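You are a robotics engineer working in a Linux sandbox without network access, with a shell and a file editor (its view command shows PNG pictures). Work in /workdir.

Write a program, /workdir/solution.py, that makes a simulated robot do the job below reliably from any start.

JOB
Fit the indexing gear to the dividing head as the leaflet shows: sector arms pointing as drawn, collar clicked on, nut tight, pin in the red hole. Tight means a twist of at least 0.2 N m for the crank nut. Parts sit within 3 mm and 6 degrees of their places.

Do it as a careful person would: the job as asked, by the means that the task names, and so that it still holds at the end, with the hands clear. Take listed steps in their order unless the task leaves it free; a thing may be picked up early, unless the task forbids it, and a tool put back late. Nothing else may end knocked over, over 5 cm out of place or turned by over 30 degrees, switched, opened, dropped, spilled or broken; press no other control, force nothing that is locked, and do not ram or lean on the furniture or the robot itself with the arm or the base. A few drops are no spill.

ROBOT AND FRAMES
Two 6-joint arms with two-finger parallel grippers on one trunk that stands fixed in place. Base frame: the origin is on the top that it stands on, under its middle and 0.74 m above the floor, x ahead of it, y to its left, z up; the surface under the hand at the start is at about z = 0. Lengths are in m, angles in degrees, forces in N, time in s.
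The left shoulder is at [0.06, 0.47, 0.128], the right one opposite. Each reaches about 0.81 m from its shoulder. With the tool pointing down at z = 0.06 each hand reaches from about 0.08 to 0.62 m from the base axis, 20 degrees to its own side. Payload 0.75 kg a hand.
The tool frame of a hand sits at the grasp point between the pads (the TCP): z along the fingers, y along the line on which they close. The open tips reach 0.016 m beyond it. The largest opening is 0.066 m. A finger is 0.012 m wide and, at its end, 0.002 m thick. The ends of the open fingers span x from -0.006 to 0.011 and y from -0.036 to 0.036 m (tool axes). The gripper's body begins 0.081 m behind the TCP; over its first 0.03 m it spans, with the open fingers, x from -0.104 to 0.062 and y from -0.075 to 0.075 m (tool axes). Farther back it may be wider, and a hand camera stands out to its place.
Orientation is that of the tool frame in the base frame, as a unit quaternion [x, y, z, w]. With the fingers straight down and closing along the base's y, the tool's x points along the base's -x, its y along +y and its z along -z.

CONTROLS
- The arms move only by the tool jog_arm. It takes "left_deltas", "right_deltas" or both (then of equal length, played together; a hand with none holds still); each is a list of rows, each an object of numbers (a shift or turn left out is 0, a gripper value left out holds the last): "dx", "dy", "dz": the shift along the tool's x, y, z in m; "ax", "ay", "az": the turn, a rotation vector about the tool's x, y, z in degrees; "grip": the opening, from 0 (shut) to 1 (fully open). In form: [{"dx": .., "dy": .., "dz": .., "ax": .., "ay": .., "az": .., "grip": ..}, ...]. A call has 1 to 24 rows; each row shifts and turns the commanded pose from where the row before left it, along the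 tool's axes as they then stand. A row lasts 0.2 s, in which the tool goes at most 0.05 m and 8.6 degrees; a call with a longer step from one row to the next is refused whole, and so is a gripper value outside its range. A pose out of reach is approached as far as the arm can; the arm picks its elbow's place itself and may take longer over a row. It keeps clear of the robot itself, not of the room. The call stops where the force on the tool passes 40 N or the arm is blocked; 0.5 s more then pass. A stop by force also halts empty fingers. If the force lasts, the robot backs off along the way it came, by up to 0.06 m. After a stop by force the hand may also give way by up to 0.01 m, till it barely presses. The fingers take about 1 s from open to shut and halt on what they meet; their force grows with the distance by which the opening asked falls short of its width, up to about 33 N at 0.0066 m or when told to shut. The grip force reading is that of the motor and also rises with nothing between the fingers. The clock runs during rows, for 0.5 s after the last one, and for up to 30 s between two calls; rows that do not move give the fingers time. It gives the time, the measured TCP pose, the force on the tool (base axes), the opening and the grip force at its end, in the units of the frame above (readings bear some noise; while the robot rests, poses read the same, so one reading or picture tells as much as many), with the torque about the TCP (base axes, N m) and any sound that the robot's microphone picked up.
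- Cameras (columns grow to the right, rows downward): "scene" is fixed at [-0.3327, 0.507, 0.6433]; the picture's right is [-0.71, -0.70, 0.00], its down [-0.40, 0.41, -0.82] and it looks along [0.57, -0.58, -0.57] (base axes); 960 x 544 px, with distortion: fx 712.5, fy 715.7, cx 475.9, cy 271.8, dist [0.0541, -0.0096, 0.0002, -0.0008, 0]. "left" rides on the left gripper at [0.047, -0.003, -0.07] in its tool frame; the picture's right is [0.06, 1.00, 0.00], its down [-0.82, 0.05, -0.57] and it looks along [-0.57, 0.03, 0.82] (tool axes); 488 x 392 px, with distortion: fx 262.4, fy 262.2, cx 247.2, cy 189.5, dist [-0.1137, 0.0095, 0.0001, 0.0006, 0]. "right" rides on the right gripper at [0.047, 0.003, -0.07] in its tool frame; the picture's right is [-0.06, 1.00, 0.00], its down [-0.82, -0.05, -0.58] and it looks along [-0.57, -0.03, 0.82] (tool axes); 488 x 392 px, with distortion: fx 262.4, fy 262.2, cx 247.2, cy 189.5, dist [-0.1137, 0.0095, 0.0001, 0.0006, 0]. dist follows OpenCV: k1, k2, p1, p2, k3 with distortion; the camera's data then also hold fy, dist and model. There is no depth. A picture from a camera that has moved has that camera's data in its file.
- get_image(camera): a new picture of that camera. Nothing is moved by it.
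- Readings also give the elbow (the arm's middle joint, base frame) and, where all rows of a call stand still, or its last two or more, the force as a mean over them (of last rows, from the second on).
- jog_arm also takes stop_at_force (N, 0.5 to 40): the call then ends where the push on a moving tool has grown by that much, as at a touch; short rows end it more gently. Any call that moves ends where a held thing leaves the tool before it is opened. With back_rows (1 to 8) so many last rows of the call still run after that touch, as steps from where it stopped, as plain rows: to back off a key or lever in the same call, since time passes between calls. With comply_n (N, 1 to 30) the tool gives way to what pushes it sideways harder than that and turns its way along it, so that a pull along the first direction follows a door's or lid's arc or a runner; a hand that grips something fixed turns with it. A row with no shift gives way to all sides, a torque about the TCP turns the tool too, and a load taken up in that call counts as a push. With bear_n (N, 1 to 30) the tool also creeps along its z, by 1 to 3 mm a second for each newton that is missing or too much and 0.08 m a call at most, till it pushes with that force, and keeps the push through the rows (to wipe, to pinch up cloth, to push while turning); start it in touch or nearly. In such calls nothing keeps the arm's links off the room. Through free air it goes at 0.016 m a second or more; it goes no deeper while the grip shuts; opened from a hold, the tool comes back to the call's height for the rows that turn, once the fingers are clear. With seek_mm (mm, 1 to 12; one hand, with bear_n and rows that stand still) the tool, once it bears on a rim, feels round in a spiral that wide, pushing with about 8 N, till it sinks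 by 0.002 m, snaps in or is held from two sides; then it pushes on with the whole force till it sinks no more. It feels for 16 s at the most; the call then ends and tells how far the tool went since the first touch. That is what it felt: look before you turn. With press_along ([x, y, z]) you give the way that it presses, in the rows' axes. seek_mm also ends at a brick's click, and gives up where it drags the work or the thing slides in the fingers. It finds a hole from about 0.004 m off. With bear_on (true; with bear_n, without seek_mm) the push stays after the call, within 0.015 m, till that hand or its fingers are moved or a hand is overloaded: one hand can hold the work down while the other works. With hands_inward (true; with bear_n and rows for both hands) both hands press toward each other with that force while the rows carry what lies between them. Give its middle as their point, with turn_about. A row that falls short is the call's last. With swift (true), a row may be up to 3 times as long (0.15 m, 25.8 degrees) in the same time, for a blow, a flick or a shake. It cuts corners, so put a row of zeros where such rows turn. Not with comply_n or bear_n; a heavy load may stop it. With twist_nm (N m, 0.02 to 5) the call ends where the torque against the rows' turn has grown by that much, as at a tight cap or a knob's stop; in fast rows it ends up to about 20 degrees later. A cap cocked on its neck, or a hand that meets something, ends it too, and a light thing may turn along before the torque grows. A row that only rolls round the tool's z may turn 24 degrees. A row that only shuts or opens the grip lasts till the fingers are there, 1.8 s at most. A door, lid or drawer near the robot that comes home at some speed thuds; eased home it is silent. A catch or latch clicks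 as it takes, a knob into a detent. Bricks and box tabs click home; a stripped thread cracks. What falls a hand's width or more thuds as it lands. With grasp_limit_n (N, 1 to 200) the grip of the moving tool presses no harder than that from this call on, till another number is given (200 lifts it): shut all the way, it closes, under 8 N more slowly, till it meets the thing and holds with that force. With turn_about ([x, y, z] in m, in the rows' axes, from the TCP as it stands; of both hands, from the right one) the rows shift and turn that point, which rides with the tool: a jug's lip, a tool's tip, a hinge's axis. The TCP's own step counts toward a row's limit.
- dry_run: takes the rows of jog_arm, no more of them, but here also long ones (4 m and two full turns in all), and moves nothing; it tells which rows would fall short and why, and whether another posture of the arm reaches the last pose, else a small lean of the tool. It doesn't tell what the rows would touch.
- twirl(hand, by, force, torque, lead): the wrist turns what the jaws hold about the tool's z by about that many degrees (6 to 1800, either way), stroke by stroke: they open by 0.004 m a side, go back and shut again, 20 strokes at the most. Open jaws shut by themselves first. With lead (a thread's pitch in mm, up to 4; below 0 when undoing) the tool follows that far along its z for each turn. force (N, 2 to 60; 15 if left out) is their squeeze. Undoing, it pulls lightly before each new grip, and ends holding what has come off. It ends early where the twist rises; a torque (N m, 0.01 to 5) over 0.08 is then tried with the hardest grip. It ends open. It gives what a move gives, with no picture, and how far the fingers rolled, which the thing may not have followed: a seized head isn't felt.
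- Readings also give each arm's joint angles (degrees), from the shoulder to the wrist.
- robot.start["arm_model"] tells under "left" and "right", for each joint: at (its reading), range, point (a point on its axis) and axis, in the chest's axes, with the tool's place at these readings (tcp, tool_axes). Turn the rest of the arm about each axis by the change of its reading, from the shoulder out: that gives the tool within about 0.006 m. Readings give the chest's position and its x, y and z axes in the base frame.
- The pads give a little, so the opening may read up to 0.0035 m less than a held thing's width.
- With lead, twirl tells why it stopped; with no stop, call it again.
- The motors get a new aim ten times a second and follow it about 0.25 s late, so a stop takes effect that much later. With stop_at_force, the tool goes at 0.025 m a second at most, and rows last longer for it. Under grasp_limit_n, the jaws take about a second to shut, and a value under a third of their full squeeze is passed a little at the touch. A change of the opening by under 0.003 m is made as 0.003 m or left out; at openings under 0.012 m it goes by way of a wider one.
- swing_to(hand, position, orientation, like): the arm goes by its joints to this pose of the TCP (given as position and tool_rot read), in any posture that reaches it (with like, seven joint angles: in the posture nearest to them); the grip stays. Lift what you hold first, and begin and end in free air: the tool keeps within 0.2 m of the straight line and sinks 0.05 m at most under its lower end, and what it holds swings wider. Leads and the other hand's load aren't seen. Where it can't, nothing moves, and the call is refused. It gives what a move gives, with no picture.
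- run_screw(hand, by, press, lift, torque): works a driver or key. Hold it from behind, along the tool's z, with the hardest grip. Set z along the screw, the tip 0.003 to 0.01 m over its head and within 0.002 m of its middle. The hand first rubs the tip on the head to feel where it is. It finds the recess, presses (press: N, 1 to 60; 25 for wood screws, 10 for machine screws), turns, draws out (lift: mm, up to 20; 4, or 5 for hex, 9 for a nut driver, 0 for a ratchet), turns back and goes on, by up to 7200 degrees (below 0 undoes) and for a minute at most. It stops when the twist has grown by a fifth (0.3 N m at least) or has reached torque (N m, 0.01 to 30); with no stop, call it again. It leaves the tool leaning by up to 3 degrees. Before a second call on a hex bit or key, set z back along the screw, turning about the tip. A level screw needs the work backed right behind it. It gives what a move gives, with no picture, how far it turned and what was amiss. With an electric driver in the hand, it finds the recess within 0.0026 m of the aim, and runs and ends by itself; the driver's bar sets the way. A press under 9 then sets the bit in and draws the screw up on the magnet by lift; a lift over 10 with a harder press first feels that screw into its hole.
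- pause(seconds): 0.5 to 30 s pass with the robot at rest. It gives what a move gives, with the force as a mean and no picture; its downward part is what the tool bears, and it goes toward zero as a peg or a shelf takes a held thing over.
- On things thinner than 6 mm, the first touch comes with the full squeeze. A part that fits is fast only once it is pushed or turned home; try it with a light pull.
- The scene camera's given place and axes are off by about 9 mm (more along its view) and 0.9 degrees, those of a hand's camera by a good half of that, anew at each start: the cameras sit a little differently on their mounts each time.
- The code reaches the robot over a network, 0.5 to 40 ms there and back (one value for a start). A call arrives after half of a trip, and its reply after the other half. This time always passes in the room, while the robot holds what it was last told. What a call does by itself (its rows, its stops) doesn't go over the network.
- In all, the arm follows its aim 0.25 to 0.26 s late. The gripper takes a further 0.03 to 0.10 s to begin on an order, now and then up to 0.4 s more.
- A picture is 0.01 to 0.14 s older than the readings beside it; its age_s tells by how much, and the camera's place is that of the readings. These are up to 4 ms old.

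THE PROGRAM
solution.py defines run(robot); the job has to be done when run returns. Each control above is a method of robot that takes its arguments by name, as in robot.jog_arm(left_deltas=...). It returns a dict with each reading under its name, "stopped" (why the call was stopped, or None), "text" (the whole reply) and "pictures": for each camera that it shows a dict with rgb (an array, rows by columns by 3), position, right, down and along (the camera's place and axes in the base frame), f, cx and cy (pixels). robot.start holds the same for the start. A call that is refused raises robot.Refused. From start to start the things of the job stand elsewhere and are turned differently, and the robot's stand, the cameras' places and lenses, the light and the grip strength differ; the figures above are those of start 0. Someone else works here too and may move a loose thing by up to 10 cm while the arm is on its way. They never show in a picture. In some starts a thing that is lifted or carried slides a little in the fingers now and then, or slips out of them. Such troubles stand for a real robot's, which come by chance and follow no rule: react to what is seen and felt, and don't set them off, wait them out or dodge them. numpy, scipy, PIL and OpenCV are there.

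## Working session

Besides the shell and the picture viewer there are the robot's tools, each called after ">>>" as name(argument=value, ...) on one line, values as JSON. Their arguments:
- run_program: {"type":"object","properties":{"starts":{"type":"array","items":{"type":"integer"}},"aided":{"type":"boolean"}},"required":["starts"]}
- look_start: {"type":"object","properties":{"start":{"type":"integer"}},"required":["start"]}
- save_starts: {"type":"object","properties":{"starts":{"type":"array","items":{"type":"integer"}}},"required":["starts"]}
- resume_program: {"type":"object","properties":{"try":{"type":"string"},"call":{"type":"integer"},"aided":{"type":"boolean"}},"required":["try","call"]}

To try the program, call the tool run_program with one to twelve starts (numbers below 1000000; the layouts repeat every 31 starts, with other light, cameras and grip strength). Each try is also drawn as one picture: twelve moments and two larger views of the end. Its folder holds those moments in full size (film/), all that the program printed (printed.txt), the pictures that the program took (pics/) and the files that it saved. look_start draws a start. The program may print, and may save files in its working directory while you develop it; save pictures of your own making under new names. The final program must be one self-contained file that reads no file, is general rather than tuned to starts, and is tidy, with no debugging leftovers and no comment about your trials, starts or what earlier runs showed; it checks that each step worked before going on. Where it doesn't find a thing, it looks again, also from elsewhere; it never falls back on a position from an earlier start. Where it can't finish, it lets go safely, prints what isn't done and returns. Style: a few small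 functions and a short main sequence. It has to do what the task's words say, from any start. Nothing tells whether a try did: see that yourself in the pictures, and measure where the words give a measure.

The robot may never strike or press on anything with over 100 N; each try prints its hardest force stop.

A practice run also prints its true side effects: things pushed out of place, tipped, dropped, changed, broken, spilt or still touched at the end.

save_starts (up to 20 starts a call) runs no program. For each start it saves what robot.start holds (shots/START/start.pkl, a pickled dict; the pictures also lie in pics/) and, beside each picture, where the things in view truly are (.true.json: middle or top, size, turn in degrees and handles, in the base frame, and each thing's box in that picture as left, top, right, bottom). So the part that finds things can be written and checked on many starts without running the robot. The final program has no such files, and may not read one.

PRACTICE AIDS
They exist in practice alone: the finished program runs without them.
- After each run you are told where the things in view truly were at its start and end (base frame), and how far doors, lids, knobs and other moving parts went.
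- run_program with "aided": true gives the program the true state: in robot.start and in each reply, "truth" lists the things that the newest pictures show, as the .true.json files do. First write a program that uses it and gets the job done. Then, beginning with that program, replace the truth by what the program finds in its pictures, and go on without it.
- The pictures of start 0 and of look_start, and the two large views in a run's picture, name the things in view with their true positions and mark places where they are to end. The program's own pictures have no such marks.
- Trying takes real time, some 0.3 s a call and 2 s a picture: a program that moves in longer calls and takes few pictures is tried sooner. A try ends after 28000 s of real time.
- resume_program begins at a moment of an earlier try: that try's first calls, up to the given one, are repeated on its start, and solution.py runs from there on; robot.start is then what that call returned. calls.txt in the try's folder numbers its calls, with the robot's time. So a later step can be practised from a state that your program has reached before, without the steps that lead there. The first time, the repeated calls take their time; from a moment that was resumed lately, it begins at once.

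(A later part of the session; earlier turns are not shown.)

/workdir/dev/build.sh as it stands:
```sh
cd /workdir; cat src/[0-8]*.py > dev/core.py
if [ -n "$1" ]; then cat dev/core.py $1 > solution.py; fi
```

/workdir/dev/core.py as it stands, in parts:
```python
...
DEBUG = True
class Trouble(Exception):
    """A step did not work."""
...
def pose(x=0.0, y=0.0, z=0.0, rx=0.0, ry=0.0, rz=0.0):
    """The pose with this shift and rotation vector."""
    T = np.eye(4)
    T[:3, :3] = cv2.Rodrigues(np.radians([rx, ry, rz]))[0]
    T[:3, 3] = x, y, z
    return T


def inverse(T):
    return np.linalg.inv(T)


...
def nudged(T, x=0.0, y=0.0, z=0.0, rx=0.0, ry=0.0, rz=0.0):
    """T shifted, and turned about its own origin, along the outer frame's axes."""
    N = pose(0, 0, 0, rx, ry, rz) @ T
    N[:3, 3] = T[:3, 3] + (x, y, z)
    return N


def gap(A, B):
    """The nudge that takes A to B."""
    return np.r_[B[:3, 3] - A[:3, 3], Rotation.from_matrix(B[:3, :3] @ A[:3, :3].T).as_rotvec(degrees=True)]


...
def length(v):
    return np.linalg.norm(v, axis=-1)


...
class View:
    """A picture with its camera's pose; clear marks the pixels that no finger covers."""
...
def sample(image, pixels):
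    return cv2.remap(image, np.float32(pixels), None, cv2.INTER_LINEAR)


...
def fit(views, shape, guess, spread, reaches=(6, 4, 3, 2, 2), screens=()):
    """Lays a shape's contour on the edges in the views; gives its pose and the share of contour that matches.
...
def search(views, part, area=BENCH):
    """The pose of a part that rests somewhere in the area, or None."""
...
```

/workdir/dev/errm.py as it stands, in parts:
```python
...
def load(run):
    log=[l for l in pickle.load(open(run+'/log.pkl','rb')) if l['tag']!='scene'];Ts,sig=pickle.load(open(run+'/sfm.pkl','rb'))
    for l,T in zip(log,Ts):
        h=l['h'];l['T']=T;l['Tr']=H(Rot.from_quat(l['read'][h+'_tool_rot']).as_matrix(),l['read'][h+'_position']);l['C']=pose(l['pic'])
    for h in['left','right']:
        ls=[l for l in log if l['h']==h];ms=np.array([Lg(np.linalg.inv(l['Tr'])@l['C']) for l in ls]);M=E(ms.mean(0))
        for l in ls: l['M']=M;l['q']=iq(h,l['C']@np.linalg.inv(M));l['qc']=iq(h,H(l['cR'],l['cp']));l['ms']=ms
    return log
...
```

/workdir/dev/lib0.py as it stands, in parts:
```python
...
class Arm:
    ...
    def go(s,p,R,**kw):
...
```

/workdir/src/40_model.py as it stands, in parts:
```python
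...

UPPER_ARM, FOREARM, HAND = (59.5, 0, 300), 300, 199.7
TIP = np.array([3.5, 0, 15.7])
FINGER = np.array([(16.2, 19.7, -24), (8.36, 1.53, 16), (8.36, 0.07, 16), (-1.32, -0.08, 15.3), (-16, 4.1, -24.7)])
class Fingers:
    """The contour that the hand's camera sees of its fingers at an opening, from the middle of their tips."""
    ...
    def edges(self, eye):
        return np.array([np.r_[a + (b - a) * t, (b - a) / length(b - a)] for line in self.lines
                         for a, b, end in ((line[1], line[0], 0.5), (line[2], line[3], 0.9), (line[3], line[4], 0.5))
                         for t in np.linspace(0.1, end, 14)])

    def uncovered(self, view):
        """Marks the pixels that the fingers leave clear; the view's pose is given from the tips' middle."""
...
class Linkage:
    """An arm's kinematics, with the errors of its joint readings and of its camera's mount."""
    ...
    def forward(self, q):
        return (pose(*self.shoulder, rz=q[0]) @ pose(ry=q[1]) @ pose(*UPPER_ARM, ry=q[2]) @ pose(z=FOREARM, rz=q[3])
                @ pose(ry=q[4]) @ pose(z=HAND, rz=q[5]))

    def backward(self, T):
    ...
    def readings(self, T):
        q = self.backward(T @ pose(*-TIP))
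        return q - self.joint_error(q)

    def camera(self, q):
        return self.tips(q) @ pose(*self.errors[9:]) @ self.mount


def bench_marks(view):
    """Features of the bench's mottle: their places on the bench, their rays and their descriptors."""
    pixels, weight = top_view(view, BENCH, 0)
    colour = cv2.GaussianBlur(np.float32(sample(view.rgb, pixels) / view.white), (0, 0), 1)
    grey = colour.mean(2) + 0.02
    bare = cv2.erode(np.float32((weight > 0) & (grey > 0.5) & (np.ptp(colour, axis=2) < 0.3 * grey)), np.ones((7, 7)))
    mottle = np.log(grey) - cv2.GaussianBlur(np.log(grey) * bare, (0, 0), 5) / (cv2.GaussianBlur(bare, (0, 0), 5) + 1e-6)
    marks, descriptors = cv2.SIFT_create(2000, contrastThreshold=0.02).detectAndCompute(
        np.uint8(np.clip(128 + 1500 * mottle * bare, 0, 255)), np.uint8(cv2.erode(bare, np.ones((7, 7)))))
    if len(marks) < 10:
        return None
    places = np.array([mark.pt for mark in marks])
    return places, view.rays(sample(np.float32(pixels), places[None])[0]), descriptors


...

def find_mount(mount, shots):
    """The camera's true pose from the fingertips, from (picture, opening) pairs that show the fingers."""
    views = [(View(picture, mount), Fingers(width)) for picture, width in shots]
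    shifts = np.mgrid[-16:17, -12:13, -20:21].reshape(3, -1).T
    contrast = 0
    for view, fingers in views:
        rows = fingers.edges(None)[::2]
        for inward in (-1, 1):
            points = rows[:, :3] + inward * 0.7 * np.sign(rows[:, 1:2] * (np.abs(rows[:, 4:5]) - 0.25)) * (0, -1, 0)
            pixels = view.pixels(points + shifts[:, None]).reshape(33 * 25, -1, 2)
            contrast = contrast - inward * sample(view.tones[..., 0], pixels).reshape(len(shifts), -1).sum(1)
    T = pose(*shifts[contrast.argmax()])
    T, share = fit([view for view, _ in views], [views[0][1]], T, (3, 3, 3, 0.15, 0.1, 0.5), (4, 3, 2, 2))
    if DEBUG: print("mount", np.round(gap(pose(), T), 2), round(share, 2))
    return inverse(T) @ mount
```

View /workdir/dev/a.png

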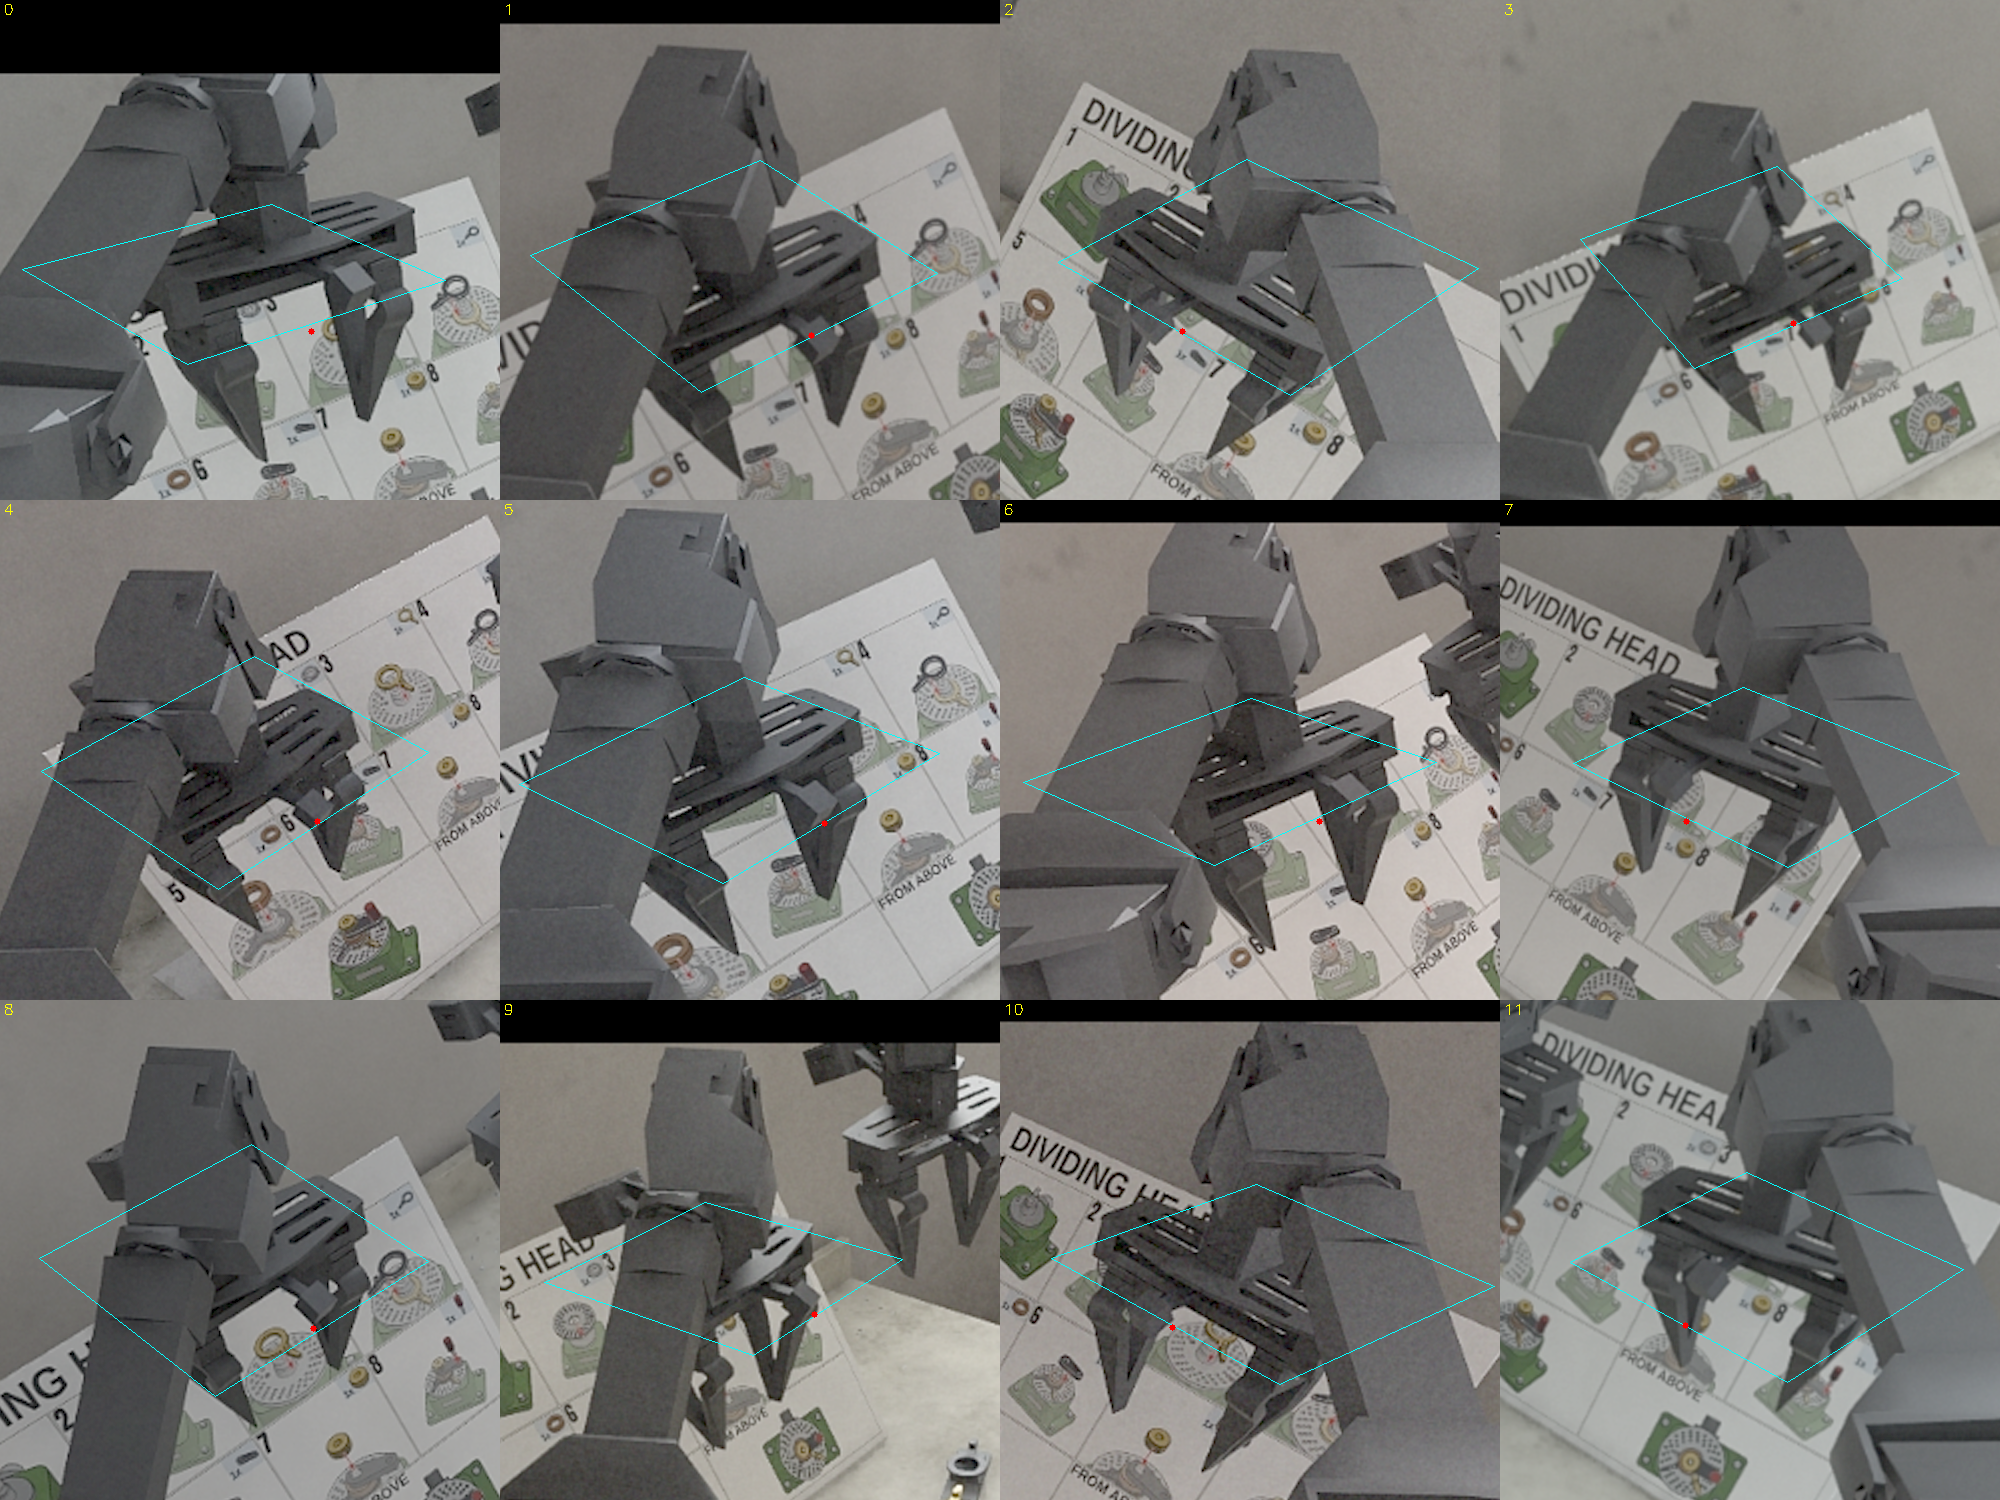

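```bash
cd /workdir && cat runs/005_start0/pics/024_right.json; echo; cat > src/50_arm.py <<'E'
# ---------------------------------------------------------------- moving an arm

def camera_pose(picture):
    T = pose(*1000 * np.array(picture["position"]))
    T[:3, :3] = Rotation.from_matrix(np.c_[picture["right"], picture["down"], picture["along"]]).as_matrix()
    return T


def row(A, B):
    """The jog row from tool pose A to B."""
    step = gap(pose(), inverse(A) @ B) / (1000, 1000, 1000, 1, 1, 1)
    return dict(zip(("dx", "dy", "dz", "ax", "ay", "az"), step.tolist()))


class Arm:
    """One arm. Friction gives each joint some play about a sag, so its aim has to lead where it is to go."""

    def __init__(self, robot, side):
        self.robot, self.side, self.sign = robot, side, 1 if side == "left" else -1
        self.given_mount = inverse(self.tool(robot.start)) @ camera_pose(robot.start["pictures"][side])
        self.linkage = Linkage(SHOULDER * (1, self.sign, 1), pose(*-TIP) @ self.given_mount)
        self.take_in(robot.start)
        self.aim, self.sag = self.q, np.zeros(6)

    def tool(self, reply):
        turn = Rotation.from_quat(reply[self.side + "_tool_rot"]).as_rotvec(degrees=True)
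        return pose(*1000 * np.array(reply[self.side + "_position"]), *turn)

    def take_in(self, reply):
        self.q = self.linkage.backward(self.tool(reply))
        self.width = 1000 * reply[self.side + "_gripper_width"]
        self.text = reply["text"]

    @property
    def tips(self):
        return self.linkage.tips(self.q)

    def jog(self, rows, **options):
        for first in range(0, len(rows), 24):
            reply = self.robot.jog_arm(**{self.side + "_deltas": rows[first:first + 24]}, **options)
            self.take_in(reply)
            if reply["stopped"]:
                self.aim, self.sag = self.q, np.zeros(6)
                return False
        return True

    def aim_at(self, aim, pace=40, **options):
        """Leads the aim along a straight line; tells whether it got there without a stop."""
        way, self.aim = self.linkage.line(self.aim, aim, pace), aim
        return self.jog([row(A, B) for A, B in zip(way, way[1:])] + [{"dz": 0}], **options)

    def step(self, T, pace=40):
        """One move toward a pose of the fingertips through free air."""
        before, goal = self.q, self.linkage.readings(T)
        way, play = np.clip((goal - before) / 0.12, -1, 1), self.linkage.play(goal)
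        lead = np.abs(way) * self.sag + way * play + (1 - np.abs(way)) * (self.aim - before)
        if not self.aim_at(goal + lead, pace):
            raise Trouble(f"the {self.side} arm was stopped on its way")
        lag, moved = self.aim - self.q, self.q - before
        self.sag = np.where(np.abs(moved) > 0.4, lag - np.sign(moved) * play, np.clip(self.sag, lag - play, lag + play))

    def settle(self, T, within=0.5, tries=8):
        for _ in range(tries):
            if length(gap(self.tips, T) * (1, 1, 0.6, 0.5, 0.5, 0.5)) < within:
                break
            self.step(T, 15)
            if DEBUG > 1: print("    settle", np.round(gap(self.tips, T), 2))

    def grip(self, width, force=200):
        self.jog([{"grip": float(width) / OPEN}, {"dz": 0}], grasp_limit_n=force)

    def look(self):
        picture = self.robot.get_image(camera=self.side)["pictures"][self.side]
        self.q = self.linkage.backward(camera_pose(picture) @ inverse(self.given_mount))
        return HandView(picture, self.linkage, self.q, self.width)


E
python3 - <<'E'
s=open('/workdir/src/40_model.py').read()
s=s.replace('''UPPER_ARM, FOREARM, HAND = (59.5, 0, 300), 300, 199.7
''','''SHOULDER, UPPER_ARM, FOREARM, HAND, OPEN = np.array([60, 470, 128]), (59.5, 0, 300), 300, 199.7, 66
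''')
s=s.replace('''

def bench_marks(view):''','''
    def play(self, q):
        reach = length((self.forward(q)[:3, 3] - self.shoulder)[:2])
        return np.array([0.1, 0.35 + reach / 750, 0.42, 0.17, 0.2, 0.15])

    def line(self, start, end, pace):
        """Tool poses along a straight line between two postures, which turn as the joints do."""
        A, B = self.forward(start), self.forward(end)
        count = int(length(gap(A, B)[:3]) / pace) + 2
        while True:
            way = np.array([self.forward(q) for q in np.linspace(start, end, count)])
            way[:, :3, 3] = np.linspace(A[:3, 3], B[:3, 3], count)
            if (way[1:, :3, :3] * way[:-1, :3, :3]).sum((1, 2)).min() > 1 + 2 * np.cos(np.radians(8)):
                return way
            count += count // 4 + 1


class HandView(View):
    """A picture from a hand's camera, placed by its arm's joint readings."""

    def __init__(self, picture, linkage, q, width):
        super().__init__(picture, linkage.mount)
        self.picture, self.linkage, self.q = picture, linkage, q
        self.clear = Fingers(width).uncovered(self)
        self.T = linkage.camera(q)


def bench_marks(view):''')
s=s.replace('''def find_mount(mount, shots):
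    """The camera's true pose from the fingertips, from (picture, opening) pairs that show the fingers."""
    views = [(View(picture, mount), Fingers(width)) for picture, width in shots]
    shifts = np.mgrid[-16:17, -12:13, -20:21].reshape(3, -1).T
    contrast = 0
    for view, fingers in views:
        rows = fingers.edges(None)[::2]
        for inward in (-1, 1):
            points = rows[:, :3] + inward * 0.7 * np.sign(rows[:, 1:2] * (np.abs(rows[:, 4:5]) - 0.25)) * (0, -1, 0)
            pixels = view.pixels(points + shifts[:, None]).reshape(33 * 25, -1, 2)
            contrast = contrast - inward * sample(view.tones[..., 0], pixels).reshape(len(shifts), -1).sum(1)
    T = pose(*shifts[contrast.argmax()])
    T, share = fit([view for view, _ in views], [views[0][1]], T, (3, 3, 3, 0.15, 0.1, 0.5), (4, 3, 2, 2))
''','''def find_mount(mount, pictures):
    """The camera's true pose from the fingertips, out of pictures that show the open fingers."""
    views, fingers = [View(picture, mount) for picture in pictures], Fingers(OPEN)
    shifts, rows = np.mgrid[-18:19, -14:15, -24:25].reshape(3, -1).T, fingers.edges(None)[::3]
    outward = np.sign(rows[:, 1:2] * (np.abs(rows[:, 4:5]) - 0.25)) * (0, 0.7, 0)
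    light = sum(view.tones[..., 0] for view in views)
    beside, on = (sample(light, views[0].pixels(points + shifts[:, None]).reshape(37 * 29, -1, 2))
                  for points in (rows[:, :3] + outward, rows[:, :3] - outward))
    guess = pose(*shifts[(beside - on).reshape(len(shifts), -1).sum(1).argmax()])
    T, share = fit(views, [fingers], guess, (3, 3, 3, 0.15, 0.1, 0.5), (4, 3, 2, 2))
''')
open('/workdir/src/40_model.py','w').write(s)
E
cat > dev/m_probe.py <<'E'
def down(x,y,z,yaw=0,tilt=0): return pose(x,y,z,rz=yaw)@pose(ry=180+tilt)
def run(robot):
    np.set_printoptions(linewidth=200,suppress=True,precision=2)
    L,R=Arm(robot,'left'),Arm(robot,'right')
    R.step(down(280,-420,200));L.step(down(200,200,150))
    def dry(A,T):
        q=A.linkage.readings(T);way=A.linkage.line(A.aim,q,100);way=way[np.linspace(0,len(way)-1,4).astype(int)]
        return robot.dry_run(**{A.side+'_deltas':[row(a,b) for a,b in zip(way,way[1:])]})
    for z in(3,100):
      for yaw in(0,-90,80):
        for y in(160,140,120,100,80,60):
            print(z,yaw,y,dry(L,down(20,y,z,yaw))['text'].replace('\n',' ')[:330])
    rng=np.random.default_rng(0);global DEBUG
    for c in((190,10,140,-40),(150,250,60,-40)):
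        L.step(down(*c));n=[]
        for k in range(12):
            T=nudged(down(*c),*rng.normal(size=6)*(2,2,4,0.5,0.5,1));e=[]
            for i in range(6):
                L.step(T,15);g=gap(L.tips,T);e.append('%.1f/%4.1f/%.1f'%(length(g[:2]),g[2],length(g[3:])))
            print('  '.join(e))
E
sh dev/build.sh dev/m_probe.py
```

```text
{"position": [0.338, -0.0735, 0.1429], "right": [-0.1176, 0.9926, 0.0329], "down": [0.5803, 0.0418, 0.8133], "along": [0.8058, 0.1147, -0.5809], "f": 262.4, "cx": 247.2, "cy": 189.5, "fy": 262.2, "dist": [-0.1137, 0.0095, 0.0001, 0.0006, 0], "model": "radial", "age_s": 0.041}
```

>>> run_program(starts=[0], aided=true)

```text
start 0: the program ran to its end; ended at 143 s after 184 calls; force stops 0; side effects: none; picture: runs/008_start0/film.png
truly, at the start (base frame, m): index plate middle [0.275, 0.201, 0.027], turned -17.0 degrees; gold sector arm middle [0.323, -0.137, 0.022], turned -106.0 degrees; black sector arm middle [0.301, -0.214, 0.022], turned -106.0 degrees; index crank middle [0.345, 0.005, 0.004], turned 87.0 degrees; index pin middle [0.107, -0.005, 0.008], turned -148.0 degrees; spring collar middle [0.175, 0.25, 0.004], turned 20.0 degrees; crank nut middle [0.08, 0.123, 0.007], turned -113.0 degrees; arm rest middle [0.313, -0.172, 0.008], turned -106.0 degrees; disc rest middle [0.275, 0.201, 0.012], turned -52.0 degrees; leaflet middle [0.522, 0.043, 0.133], turned -88.0 degrees; pin block middle [0.11, -0.3, 0.015], turned -90.0 degrees
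truly, at the end (base frame, m): index plate middle [0.275, 0.201, 0.027], turned -17.0 degrees; gold sector arm middle [0.323, -0.137, 0.022], turned -106.0 degrees; black sector arm middle [0.301, -0.214, 0.022], turned -106.0 degrees; index crank middle [0.345, 0.005, 0.004], turned 87.0 degrees; index pin middle [0.107, -0.005, 0.008], turned -148.0 degrees; spring collar middle [0.175, 0.25, 0.004], turned 20.0 degrees; crank nut middle [0.08, 0.123, 0.007], turned -113.0 degrees; disc rest middle [0.275, 0.201, 0.012], turned -52.0 degrees; pin block middle [0.11, -0.3, 0.015], turned -90.0 degrees; arm rest middle [0.313, -0.172, 0.008], turned -106.0 degrees; leaflet middle [0.522, 0.043, 0.133], turned -88.0 degrees
4 m and 1.0 degrees; no clear posture reaches the last pose from here; it does with the tool turned by [-3.0, -15.0, 0.0] degrees about the base axes)
100 80 120 left hand would fall short: row 3 (row 3: joint 6 at its end (1 is at the shoulder); short by 0.003 m and 1.0 degrees; no clear posture reaches the last pose from here; it does with the tool turned by [-3.0, -15.0, 0.0] degrees about the base axes)
100 80 100 every row is in reach
100 80 80 every row is in reach
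100 80 60 every row is in reach
1.1/-0.1/0.6  0.9/ 1.3/0.5  1.0/ 3.2/0.4  0.4/ 0.8/0.2  0.8/-2.5/0.1  0.6/ 2.3/0.3
1.2/ 1.0/0.2  0.1/-1.0/0.2  0.5/-2.8/0.5  0.7/-1.4/0.2  0.8/ 0.7/0.6  1.4/ 1.4/0.4
0.8/-1.4/0.1  1.0/-0.4/0.1  0.5/ 1.7/0.6  0.1/ 1.9/0.3  0.1/ 1.9/0.3  0.9/ 1.1/0.5
1.2/-4.7/0.7  1.6/ 0.8/0.3  0.2/ 0.8/0.2  0.9/-0.7/0.2  0.7/-0.4/0.2  0.3/ 0.8/0.1
0.9/ 2.8/0.5  3.0/-1.7/0.6  1.8/ 2.0/0.1  2.1/-2.2/0.7  1.5/-0.9/0.3  0.9/ 0.3/0.5
0.8/ 0.2/0.1  0.5/ 0.1/0.2  1.5/ 2.8/0.5  1.6/-1.7/0.5  0.5/ 0.9/0.2  0.8/-1.5/0.2
1.6/ 1.3/0.3  1.3/ 0.5/0.5  1.4/ 1.3/0.6  1.9/ 1.3/0.5  0.4/ 1.1/0.1  1.4/ 0.5/0.4
1.0/ 1.7/0.6  0.4/-0.5/0.5  1.4/-3.1/0.3  0.8/-0.1/0.2  0.2/-0.1/0.2  1.0/-0.2/0.1
1.2/ 3.8/0.5  1.0/-1.1/0.6  0.6/-2.9/0.2  0.7/ 1.6/0.3  0.8/-0.4/0.3  1.2/-0.4/0.2
1.6/ 0.8/0.2  0.6/ 0.0/0.3  1.7/ 2.8/0.5  1.1/-1.0/0.3  1.2/ 1.1/0.2  0.9/-2.3/0.4
0.0/-2.9/0.3  1.4/ 1.2/0.2  1.9/-1.6/0.2  1.0/ 2.3/0.7  1.1/ 0.3/0.4  1.4/-2.5/0.4
1.1/ 3.2/0.5  1.6/-2.8/0.4  1.1/ 2.3/0.2  0.5/-1.8/0.2  1.0/ 0.2/0.2  1.3/-0.4/0.2
1.0/-0.3/0.3  1.3/ 0.1/0.1  1.1/ 0.1/0.2  0.2/-0.6/0.2  0.1/-0.6/0.1  0.6/ 0.0/0.1
0.5/ 0.4/0.3  1.1/ 0.9/0.4  0.9/-0.0/0.4  1.0/-0.0/0.3  1.2/ 0.3/0.4  0.8/ 0.2/0.2
0.2/-0.9/0.5  0.4/-0.2/0.2  0.9/ 0.4/0.3  0.4/-0.1/0.4  0.8/-0.5/0.5  1.4/ 0.1/0.4
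0.8/ 0.2/0.4  1.0/-0.3/0.1  1.3/-0.4/0.5  0.3/-0.0/0.2  0.8/-0.4/0.1  0.3/ 0.6/0.4
2.1/-1.0/0.5  0.3/ 0.8/0.2  1.8/ 0.9/0.3  0.9/ 0.5/0.3  0.7/-0.1/0.2  1.3/-0.3/0.3
1.0/ 0.0/0.2  0.4/-1.0/0.2  0.2/-0.5/0.4  0.2/-0.5/0.2  0.1/ 0.0/0.0  0.3/ 0.0/0.2
0.2/ 0.3/0.3  1.3/ 0.2/0.3  1.1/ 0.9/0.4  1.0/-0.2/0.2  0.9/-0.4/0.3  0.9/-0.4/0.3
0.7/-0.9/0.4  0.8/ 0.6/0.4  0.8/ 0.9/0.3  0.2/ 0.4/0.6  0.4/-0.6/0.7  0.3/-0.6/0.2
1.3/ 1.3/0.4  0.5/-0.8/0.3  0.8/-0.9/0.2  0.7/-0.7/0.2  0.6/-0.7/0.2  1.2/ 0.9/0.5
0.6/-0.5/0.5  0.7/ 0.8/0.2  0.7/-0.5/0.1  2.1/-0.7/0.5  1.7/ 1.4/0.2  1.6/ 0.6/0.4
2.4/-1.8/0.6  1.1/-0.1/0.3  0.4/-0.3/0.1  0.7/-0.3/0.2  0.4/-0.0/0.2  0.3/-0.0/0.1
0.2/ 0.9/0.2  0.1/ 0.6/0.3  0.4/ 0.1/0.2  0.5/-0.6/0.1  0.1/-0.6/0.1  0.2/-0.6/0.1
```

```bash
cd /workdir && head -36 runs/008_start0/printed.txt | cut -c1-170; cat > dev/m_probe.py <<'E'
def down(x,y,z,yaw=0,tilt=0): return pose(x,y,z,rz=yaw)@pose(ry=180+tilt)
def run(robot):
    import pickle
    L,R=Arm(robot,'left'),Arm(robot,'right')
    R.step(down(280,-420,200));log=[]
    def rec(tag): log.append((tag,L.aim.copy(),L.q.copy(),L.text))
    for tag in('waist','pitch','roll','z','rad','tan'):
        L.step(down(190,10,170,-60));L.step(down(190,10,140,-60));rec(tag)
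        for k in range(2): L.take_in(robot.pause(seconds=1));rec(tag)
        a=L.aim.copy();A=L.linkage.forward(a)
        for s in np.r_[1:21,19:-11:-1]*0.25:
            if tag=='waist':q=a+np.eye(6)[0]*s/8.4
            if tag=='pitch':q=a+np.eye(6)[4]*s/3.5
            if tag=='roll':q=a+np.eye(6)[3]*s/3.5
            if tag=='z':q=L.linkage.backward(nudged(A,z=-s))
            if tag=='rad':q=L.linkage.backward(nudged(A,s*.26,-s*.966))
            if tag=='tan':q=L.linkage.backward(nudged(A,s*.966,s*.26))
            L.aim_at(q);rec(tag)
    pickle.dump(log,open('log.pkl','wb'))
E
sh dev/build.sh dev/m_probe.py
```

```text
3 0 160 every row is in reach
3 0 140 every row is in reach
3 0 120 every row is in reach
3 0 100 left hand would fall short: row 3 (row 3: the arm would meet the robot's body; short by 0.008 m and 0.0 degrees; no clear posture reaches the last pose from here;
3 0 80 left hand would fall short: row 3 (row 3: the arm would meet the robot's body; short by 0.026 m and 0.0 degrees; no clear posture reaches the last pose from here)
3 0 60 left hand would fall short: row 3 (row 3: the arm would meet the robot's body; short by 0.041 m and 0.0 degrees; no clear posture reaches the last pose from here)
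3 -90 160 every row is in reach
3 -90 140 every row is in reach
3 -90 120 left hand would fall short: row 3 (row 3: the arm would meet the robot's body; short by 0.004 m and 1.0 degrees; no clear posture reaches the last pose from her
3 -90 100 left hand would fall short: row 3 (row 3: the arm would meet the robot's body; short by 0.01 m and 3.0 degrees; no clear posture reaches the last pose from here
3 -90 80 left hand would fall short: row 3 (row 3: the arm would meet the robot's body; short by 0.009 m and 3.0 degrees; no clear posture reaches the last pose from here
3 -90 60 left hand would fall short: row 3 (row 3: the arm would meet the robot's body; short by 0.033 m and 11.0 degrees; no clear posture reaches the last pose from her
3 80 160 left hand would fall short: row 3 (row 3: joint 6 at its end (1 is at the shoulder); short by 0.005 m and 2.0 degrees; no clear posture reaches the last pose fro
3 80 140 left hand would fall short: row 3 (row 3: joint 6 at its end (1 is at the shoulder); short by 0.004 m and 1.0 degrees; no clear posture reaches the last pose fro
3 80 120 every row is in reach
3 80 100 every row is in reach
3 80 80 every row is in reach
3 80 60 left hand would fall short: row 3 (row 3: the arm would meet the robot's body; short by 0.015 m and 4.0 degrees; no clear posture reaches the last pose from here;
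100 0 160 every row is in reach
100 0 140 every row is in reach
100 0 120 every row is in reach
100 0 100 every row is in reach
100 0 80 every row is in reach
100 0 60 every row is in reach
100 -90 160 every row is in reach
100 -90 140 every row is in reach
100 -90 120 every row is in reach
100 -90 100 every row is in reach
100 -90 80 every row is in reach
100 -90 60 every row is in reach
100 80 160 left hand would fall short: row 3 (row 3: joint 6 at its end (1 is at the shoulder); short by 0.005 m and 2.0 degrees; no clear posture reaches the last pose f
100 80 140 left hand would fall short: row 3 (row 3: joint 6 at its end (1 is at the shoulder); short by 0.004 m and 1.0 degrees; no clear posture reaches the last pose f
100 80 120 left hand would fall short: row 3 (row 3: joint 6 at its end (1 is at the shoulder); short by 0.003 m and 1.0 degrees; no clear posture reaches the last pose f
100 80 100 every row is in reach
100 80 80 every row is in reach
100 80 60 every row is in reach
```

>>> run_program(starts=[0], aided=true)

```text
start 0: the program ran to its end; ended at 310 s after 325 calls; force stops 0; side effects: none; picture: runs/009_start0/film.png
truly, at the start (base frame, m): index plate middle [0.275, 0.201, 0.027], turned -17.0 degrees; gold sector arm middle [0.323, -0.137, 0.022], turned -106.0 degrees; black sector arm middle [0.301, -0.214, 0.022], turned -106.0 degrees; index crank middle [0.345, 0.005, 0.004], turned 87.0 degrees; index pin middle [0.107, -0.005, 0.008], turned -148.0 degrees; spring collar middle [0.175, 0.25, 0.004], turned 20.0 degrees; crank nut middle [0.08, 0.123, 0.007], turned -113.0 degrees; arm rest middle [0.313, -0.172, 0.008], turned -106.0 degrees; disc rest middle [0.275, 0.201, 0.012], turned -52.0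 degrees; leaflet middle [0.522, 0.043, 0.133], turned -88.0 degrees; pin block middle [0.11, -0.3, 0.015], turned -90.0 degrees
truly, at the end (base frame, m): index plate middle [0.275, 0.201, 0.027], turned -17.0 degrees; gold sector arm middle [0.323, -0.137, 0.022], turned -106.0 degrees; black sector arm middle [0.301, -0.214, 0.022], turned -106.0 degrees; index crank middle [0.345, 0.005, 0.004], turned 87.0 degrees; index pin middle [0.107, -0.005, 0.008], turned -148.0 degrees; spring collar middle [0.175, 0.25, 0.004], turned 20.0 degrees; crank nut middle [0.08, 0.123, 0.007], turned -113.0 degrees; disc rest middle [0.275, 0.201, 0.012], turned -52.0 degrees; arm rest middle [0.313, -0.172, 0.008], turned -106.0 degrees; pin block middle [0.11, -0.3, 0.015], turned -90.0 degrees; leaflet middle [0.522, 0.043, 0.133], turned -88.0 degrees
```

```bash
cd /workdir && cat > dev/f2.py <<'E'
import pickle,numpy as np,re,sys
from core import *
np.set_printoptions(linewidth=200,suppress=True,precision=2,floatmode='fixed',sign=' ')
log=pickle.load(open('runs/009_start0/log.pkl','rb'))
L=Linkage(np.array([60,470,128]),None)
im=np.full((1200,1800,3),255,np.uint8)
cols=[(0,0,255),(0,160,0),(255,0,0),(255,0,255),(0,160,255),(120,120,0)]
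for k,tag in enumerate(('waist','pitch','roll','z','rad','tan')):
    ls=[l for l in log if l[0]==tag];Z=pose(rz=-ls[0][2][0])
    for r,(f,sc) in enumerate(((lambda q,q0:q-q0,100),(lambda q,q0:gap(Z@L.forward(q0),Z@L.forward(q))[:3],25))):
        x0,y0=k%3*600+20,(k//3*2+r)*300+180
        cv2.line(im,(x0,y0),(x0+560,y0),(0,0,0));cv2.putText(im,tag+(' joints',' task')[r],(x0,y0-150),0,0.6,(0,0,0))
        for w in(1,2):
            Y=np.array([f(l[w],ls[0][w]) for l in ls])
            for j in range(Y.shape[1]): cv2.polylines(im,[np.int32(np.c_[x0+np.arange(len(Y))*10.5,y0-Y[:,j]*sc])],False,cols[j],w,cv2.LINE_AA)
cv2.imwrite('dev/a.png',im)
E
./py dev/f2.py
```

```text
(no output)
```

View /workdir/dev/a.png

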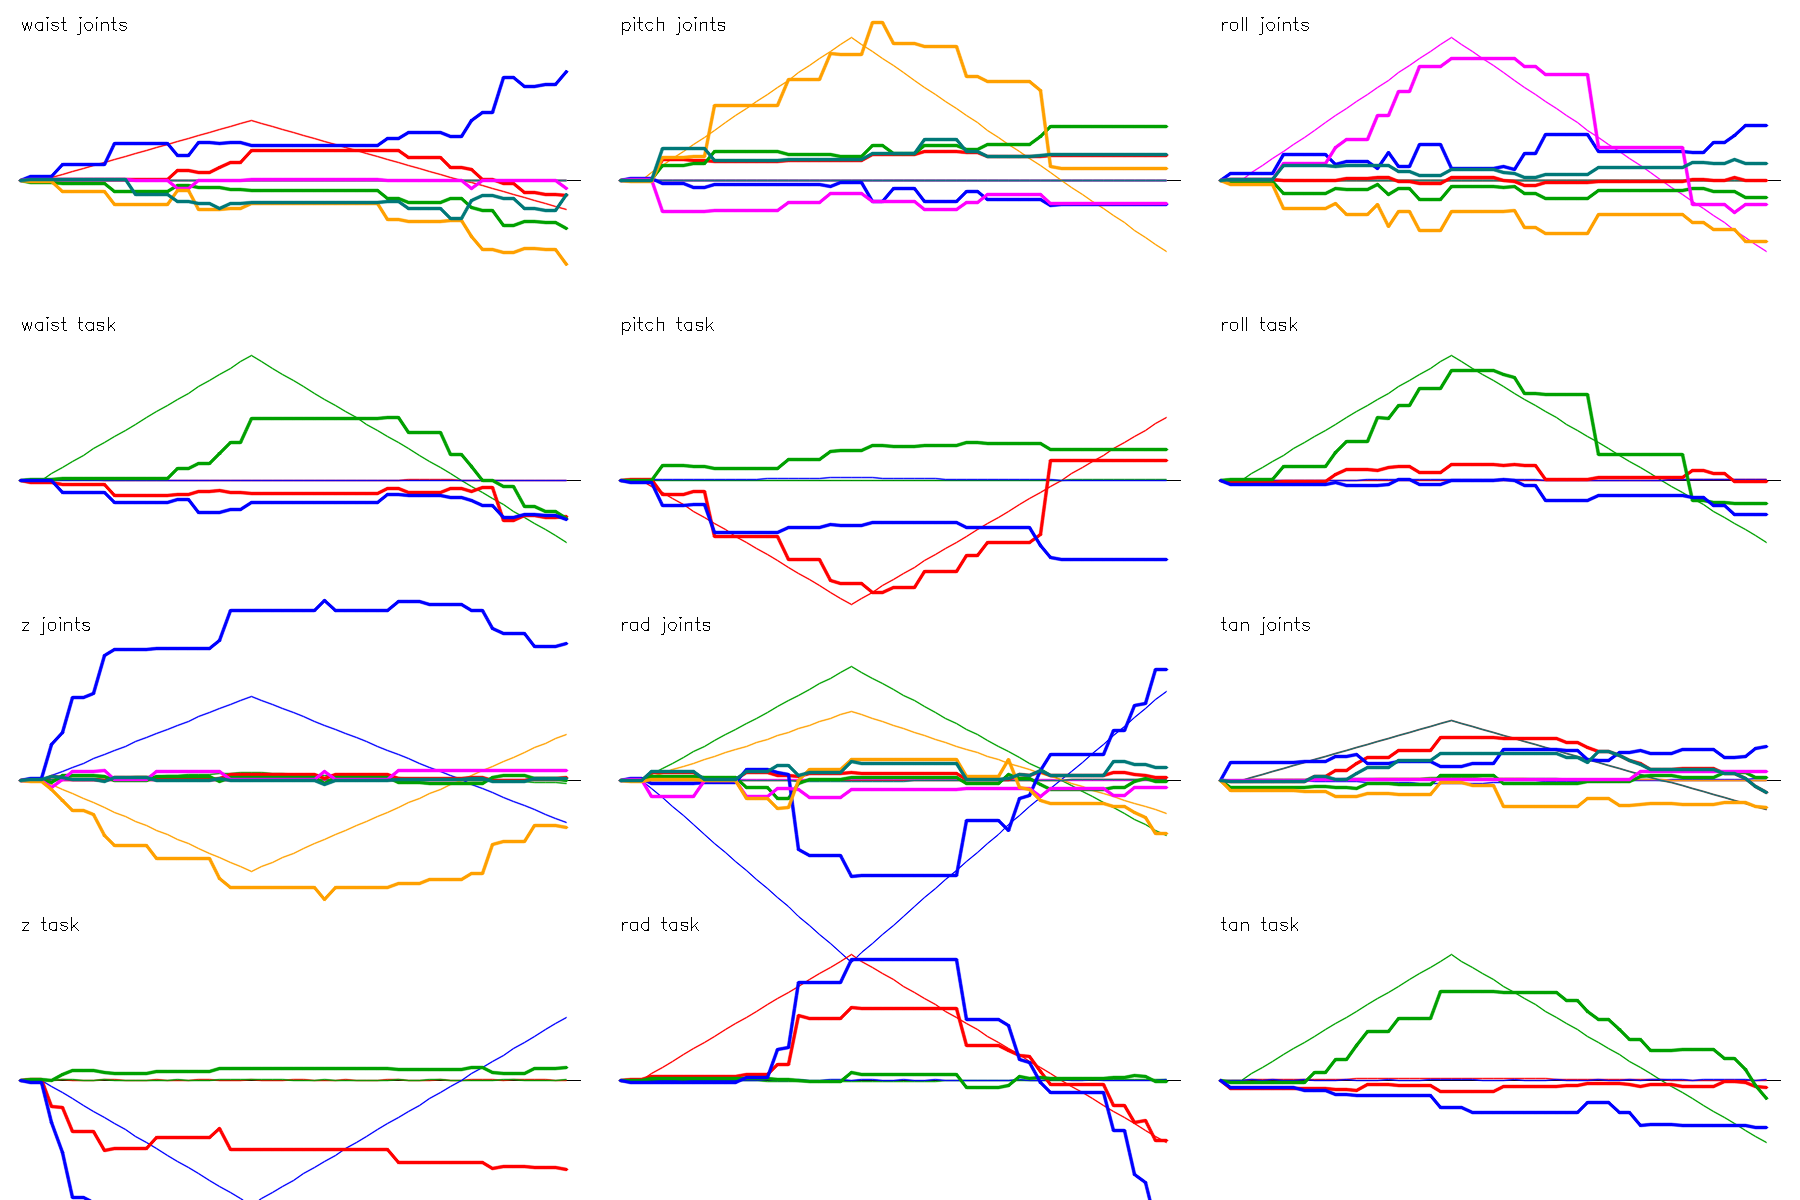

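```bash
cd /workdir && cat > dev/f3.py <<'E'
import pickle,numpy as np,re,sys
from core import *
np.set_printoptions(linewidth=200,suppress=True,precision=1,floatmode='fixed',sign=' ')
log=pickle.load(open('runs/009_start0/log.pkl','rb'))
L=Linkage(np.array([60,470,128]),None)
g=lambda t,k:np.array(eval(re.search(k+r': (\[.*\])',t)[1]))
for tag,n in(('waist',60),('pitch',60),('z',24)):
    last=None
    for i,l in enumerate([l for l in log if l[0]==tag][:n]):
        j=g(l[3],'left_joint angles')[[0,1,3,4,5,6]]*[-1,1,1,-1,1,-1]
        if last is None or (j!=last).any(): print(tag,'%2d'%i,l[1],j,np.int32(100*(l[2]-j)),g(l[3],'left_wrist_force'))
        last=j
E
./py dev/f3.py
```

```text
waist  0 [-74.2  23.6  69.4  -0.4  85.8 -13.9] [-74.2  25.5  68.6   0.2  86.5 -13.8] [ -2  -3   6  -2 -14  -2] [  6.0 -22.0   3.4]
waist  4 [-74.1  23.6  69.4  -0.4  85.8 -13.9] [-74.2  25.5  68.7   0.2  86.4 -13.8] [ -2  -7  11  -2 -15  -2] [  5.6 -21.6   3.7]
waist  9 [-74.0  23.6  69.4  -0.4  85.8 -13.9] [-74.2  25.4  69.0   0.2  86.2 -13.8] [-2 -5  2 -2 -8 -1] [  5.8 -22.6   3.7]
waist 11 [-73.9  23.6  69.4  -0.4  85.8 -13.9] [-74.2  25.4  69.0   0.2  86.2 -14.0] [-2 -5  2 -2 -8  2] [  4.1 -15.0   0.4]
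waist 15 [-73.8  23.6  69.4  -0.4  85.8 -13.9] [-74.2  25.3  69.0   0.2  86.2 -14.0] [  6  10  -9 -10   5  -4] [  4.3 -19.1   3.1]
waist 17 [-73.7  23.6  69.4  -0.4  85.8 -13.9] [-74.1  25.3  69.1   0.2  86.1 -14.0] [-5  8 -6 -3 -3 -6] [  5.5 -22.8   4.0]
waist 20 [-73.6  23.6  69.4  -0.4  85.8 -13.9] [-74.0  25.3  69.1   0.2  86.1 -14.0] [-4  7 -5 -2 -2 -6] [  3.8 -14.5   0.2]
waist 22 [-73.6  23.6  69.4  -0.4  85.8 -13.9] [-73.9  25.3  69.1   0.2  86.0 -14.0] [-3  5 -9 -2 12 -4] [  2.3 -11.3  -0.7]
waist 37 [-74.0  23.6  69.4  -0.4  85.8 -13.9] [-74.0  25.3  69.1   0.2  86.0 -14.1] [ 0 -6  3 -3 -5  0] [  4.7 -20.3   1.6]
waist 41 [-74.1  23.6  69.4  -0.4  85.8 -13.9] [-74.1  25.3  69.1   0.2  86.0 -14.1] [  0  -2   0  -3  -5 -11] [  6.4 -18.9   2.4]
waist 43 [-74.2  23.6  69.4  -0.4  85.8 -13.9] [-74.2  25.2  69.3   0.2  85.8 -14.0] [  7  -1  -4 -11   0  -3] [  6.5 -21.4   3.9]
waist 44 [-74.2  23.6  69.4  -0.4  85.8 -13.9] [-74.2  25.2  69.3   0.2  85.7 -14.0] [-2 -3  3 -3 -4  1] [  5.5 -20.4   3.3]
waist 46 [-74.3  23.6  69.4  -0.4  85.8 -13.9] [-74.3  25.0  69.8   0.2  85.5 -14.0] [  4   0 -11  -3  13  -1] [  5.8 -21.8   3.5]
waist 50 [-74.4  23.6  69.4  -0.4  85.8 -13.9] [-74.4  25.0  69.8   0.2  85.5 -14.0] [  2   3 -18  -3  16 -13] [ 3.8 -8.7 -2.9]
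pitch  0 [-73.7  25.7  67.8  -0.7  87.0 -13.9] [-74.0  24.9  68.0  -0.0  86.8 -14.1] [  0   4   6   7  -5 -16] [-0.1 -4.1  5.8]
pitch  1 [-73.7  25.7  67.8  -0.7  87.0 -13.9] [-74.0  24.9  68.1  -0.0  86.8 -14.1] [  0   4  -1   7  -6 -16] [ 0.8 -2.5  6.0]
pitch  4 [-73.7  25.7  67.8  -0.7  87.1 -13.9] [-73.8  25.1  68.1  -0.3  87.0 -13.9] [ 0 -1 -7  5 -2 -4] [-5.4 12.3 -2.8]
pitch  9 [-73.7  25.7  67.8  -0.7  87.5 -13.9] [-73.8  25.2  68.0  -0.3  87.6 -13.9] [ -2   2   1   7 -10 -16] [-4.1 11.7 -1.7]
pitch 16 [-73.7  25.7  67.8  -0.7  88.0 -13.9] [-73.8  25.2  68.0  -0.2  87.8 -13.9] [ -1   0   1   5  -4 -15] [-4.1 12.2 -3.7]
pitch 20 [-73.7  25.7  67.8  -0.7  88.3 -13.9] [-73.8  25.2  68.0  -0.1  88.1 -13.9] [  0   0   0   4  -8 -15] [-3.1 11.7 -3.3]
pitch 24 [-73.7  25.7  67.8  -0.7  88.3 -13.9] [-73.7  25.2  68.0  -0.2  88.2 -13.9] [ -4   8 -15   6  12  -9] [-5.9 17.9 -5.2]
pitch 26 [-73.7  25.7  67.8  -0.7  88.1 -13.9] [-73.7  25.3  67.9  -0.2  88.2 -13.9] [-5 -9  7  6 -8 -9] [-5.6 19.1 -6.4]
pitch 29 [-73.7  25.7  67.8  -0.7  87.9 -13.9] [-73.7  25.3  67.9  -0.2  88.1 -13.9] [-1 -1 -5 -1 -1  3] [-0.1  0.5  2.9]
pitch 33 [-73.7  25.7  67.8  -0.7  87.6 -13.9] [-73.7  25.3  67.9  -0.2  87.9 -13.9] [ -3  -5   4   5 -11  -7] [-0.3  0.3  3.8]
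pitch 35 [-73.7  25.7  67.8  -0.7  87.5 -13.9] [-73.7  25.3  67.9  -0.2  87.7 -13.9] [ -6   0  -3  13   3 -12] [-0.1  5.6  1.8]
pitch 40 [-73.7  25.7  67.8  -0.7  87.1 -13.9] [-73.7  25.4  67.8  -0.2  87.7 -13.9] [ -6  -2   7  13  -5 -11] [-4.7 17.8 -4.8]
pitch 41 [-73.7  25.7  67.8  -0.7  87.1 -13.9] [-73.7  25.4  67.9  -0.2  86.9 -13.9] [ -5   7  -9   4  -1 -10] [ 1.4 -7.2  6.0]
z  0 [-73.9  24.7  68.7  -0.3  86.1 -14.1] [-74.1  25.3  68.0  -0.1  86.5 -14.2] [-3 -4 -4  9 -4 -3] [ 2.8 -9.0  5.4]
z  3 [-73.9  24.7  68.8  -0.3  86.1 -14.1] [-74.1  25.3  68.3  -0.1  86.4 -14.2] [ 0 -6  1  1 -3  0] [  2.5 -10.5   5.8]
z  4 [-73.9  24.7  68.8  -0.3  86.0 -14.1] [-74.1  25.3  68.5  -0.0  86.3 -14.2] [-1  0 -6  0 -4  0] [  2.4 -11.3   4.3]
z  5 [-73.9  24.7  68.9  -0.3  86.0 -14.1] [-74.1  25.3  68.9  -0.0  86.1 -14.2] [ -2   0 -11   8   5  -2] [  3.9 -12.8   4.4]
z  8 [-73.9  24.7  69.0  -0.3  85.8 -14.1] [-74.1  25.3  69.2  -0.0  85.9 -14.2] [-3  0  0  8  0 -4] [  3.9 -12.7   4.2]
z 13 [-73.9  24.7  69.2  -0.3  85.6 -14.1] [-74.1  25.3  69.3  -0.0  85.7 -14.2] [-2  0 -2  8 -2 -3] [  3.9 -13.8   4.9]
z 19 [-73.9  24.7  69.4  -0.3  85.3 -14.1] [-74.1  25.3  69.4  -0.0  85.5 -14.2] [-1 -5 -4  8 -2 -1] [  3.5 -13.0   4.3]
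z 20 [-73.9  24.7  69.5  -0.3  85.3 -14.1] [-74.1  25.3  69.7  -0.0  85.4 -14.2] [ 2 -1 -4  0 -1 -3] [  4.2 -13.1   4.8]
```

```bash
cd /workdir && cat > dev/m_probe.py <<'E'
def down(x,y,z,yaw=0,tilt=0): return pose(x,y,z,rz=yaw)@pose(ry=180+tilt)
def run(robot):
    import pickle
    L,R=Arm(robot,'left'),Arm(robot,'right')
    R.step(down(280,-420,200));log=[]
    def rec(tag): log.append((tag,L.aim.copy(),L.q.copy(),L.text))
    def go(q):
        d=np.eye(6)[1]*0.5*-np.sign(q[1]-L.q[1]+0.6)
        way=[L.linkage.forward(a) for a in [L.aim,q]+[q+d,q]*3+[q]];L.aim=q
        L.jog([row(a,b) for a,b in zip(way,way[1:])])
    for tag in('waist','pitch','roll','z','rad','tan'):
        L.step(down(190,10,170,-60));L.step(down(190,10,140,-60));rec(tag)
        for k in range(3): go(L.aim);rec(tag)
        a=L.aim.copy();A=L.linkage.forward(a)
        for s in np.r_[1:21,19:-11:-1]*0.25:
            if tag=='waist':q=a+np.eye(6)[0]*s/8.4
            if tag=='pitch':q=a+np.eye(6)[4]*s/3.5
            if tag=='roll':q=a+np.eye(6)[3]*s/3.5
            if tag=='z':q=L.linkage.backward(nudged(A,z=-s))
            if tag=='rad':q=L.linkage.backward(nudged(A,s*.26,-s*.966))
            if tag=='tan':q=L.linkage.backward(nudged(A,s*.966,s*.26))
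            go(q);rec(tag)
    pickle.dump(log,open('log.pkl','wb'))
E
sh dev/build.sh dev/m_probe.py
```

```text
(no output)
```

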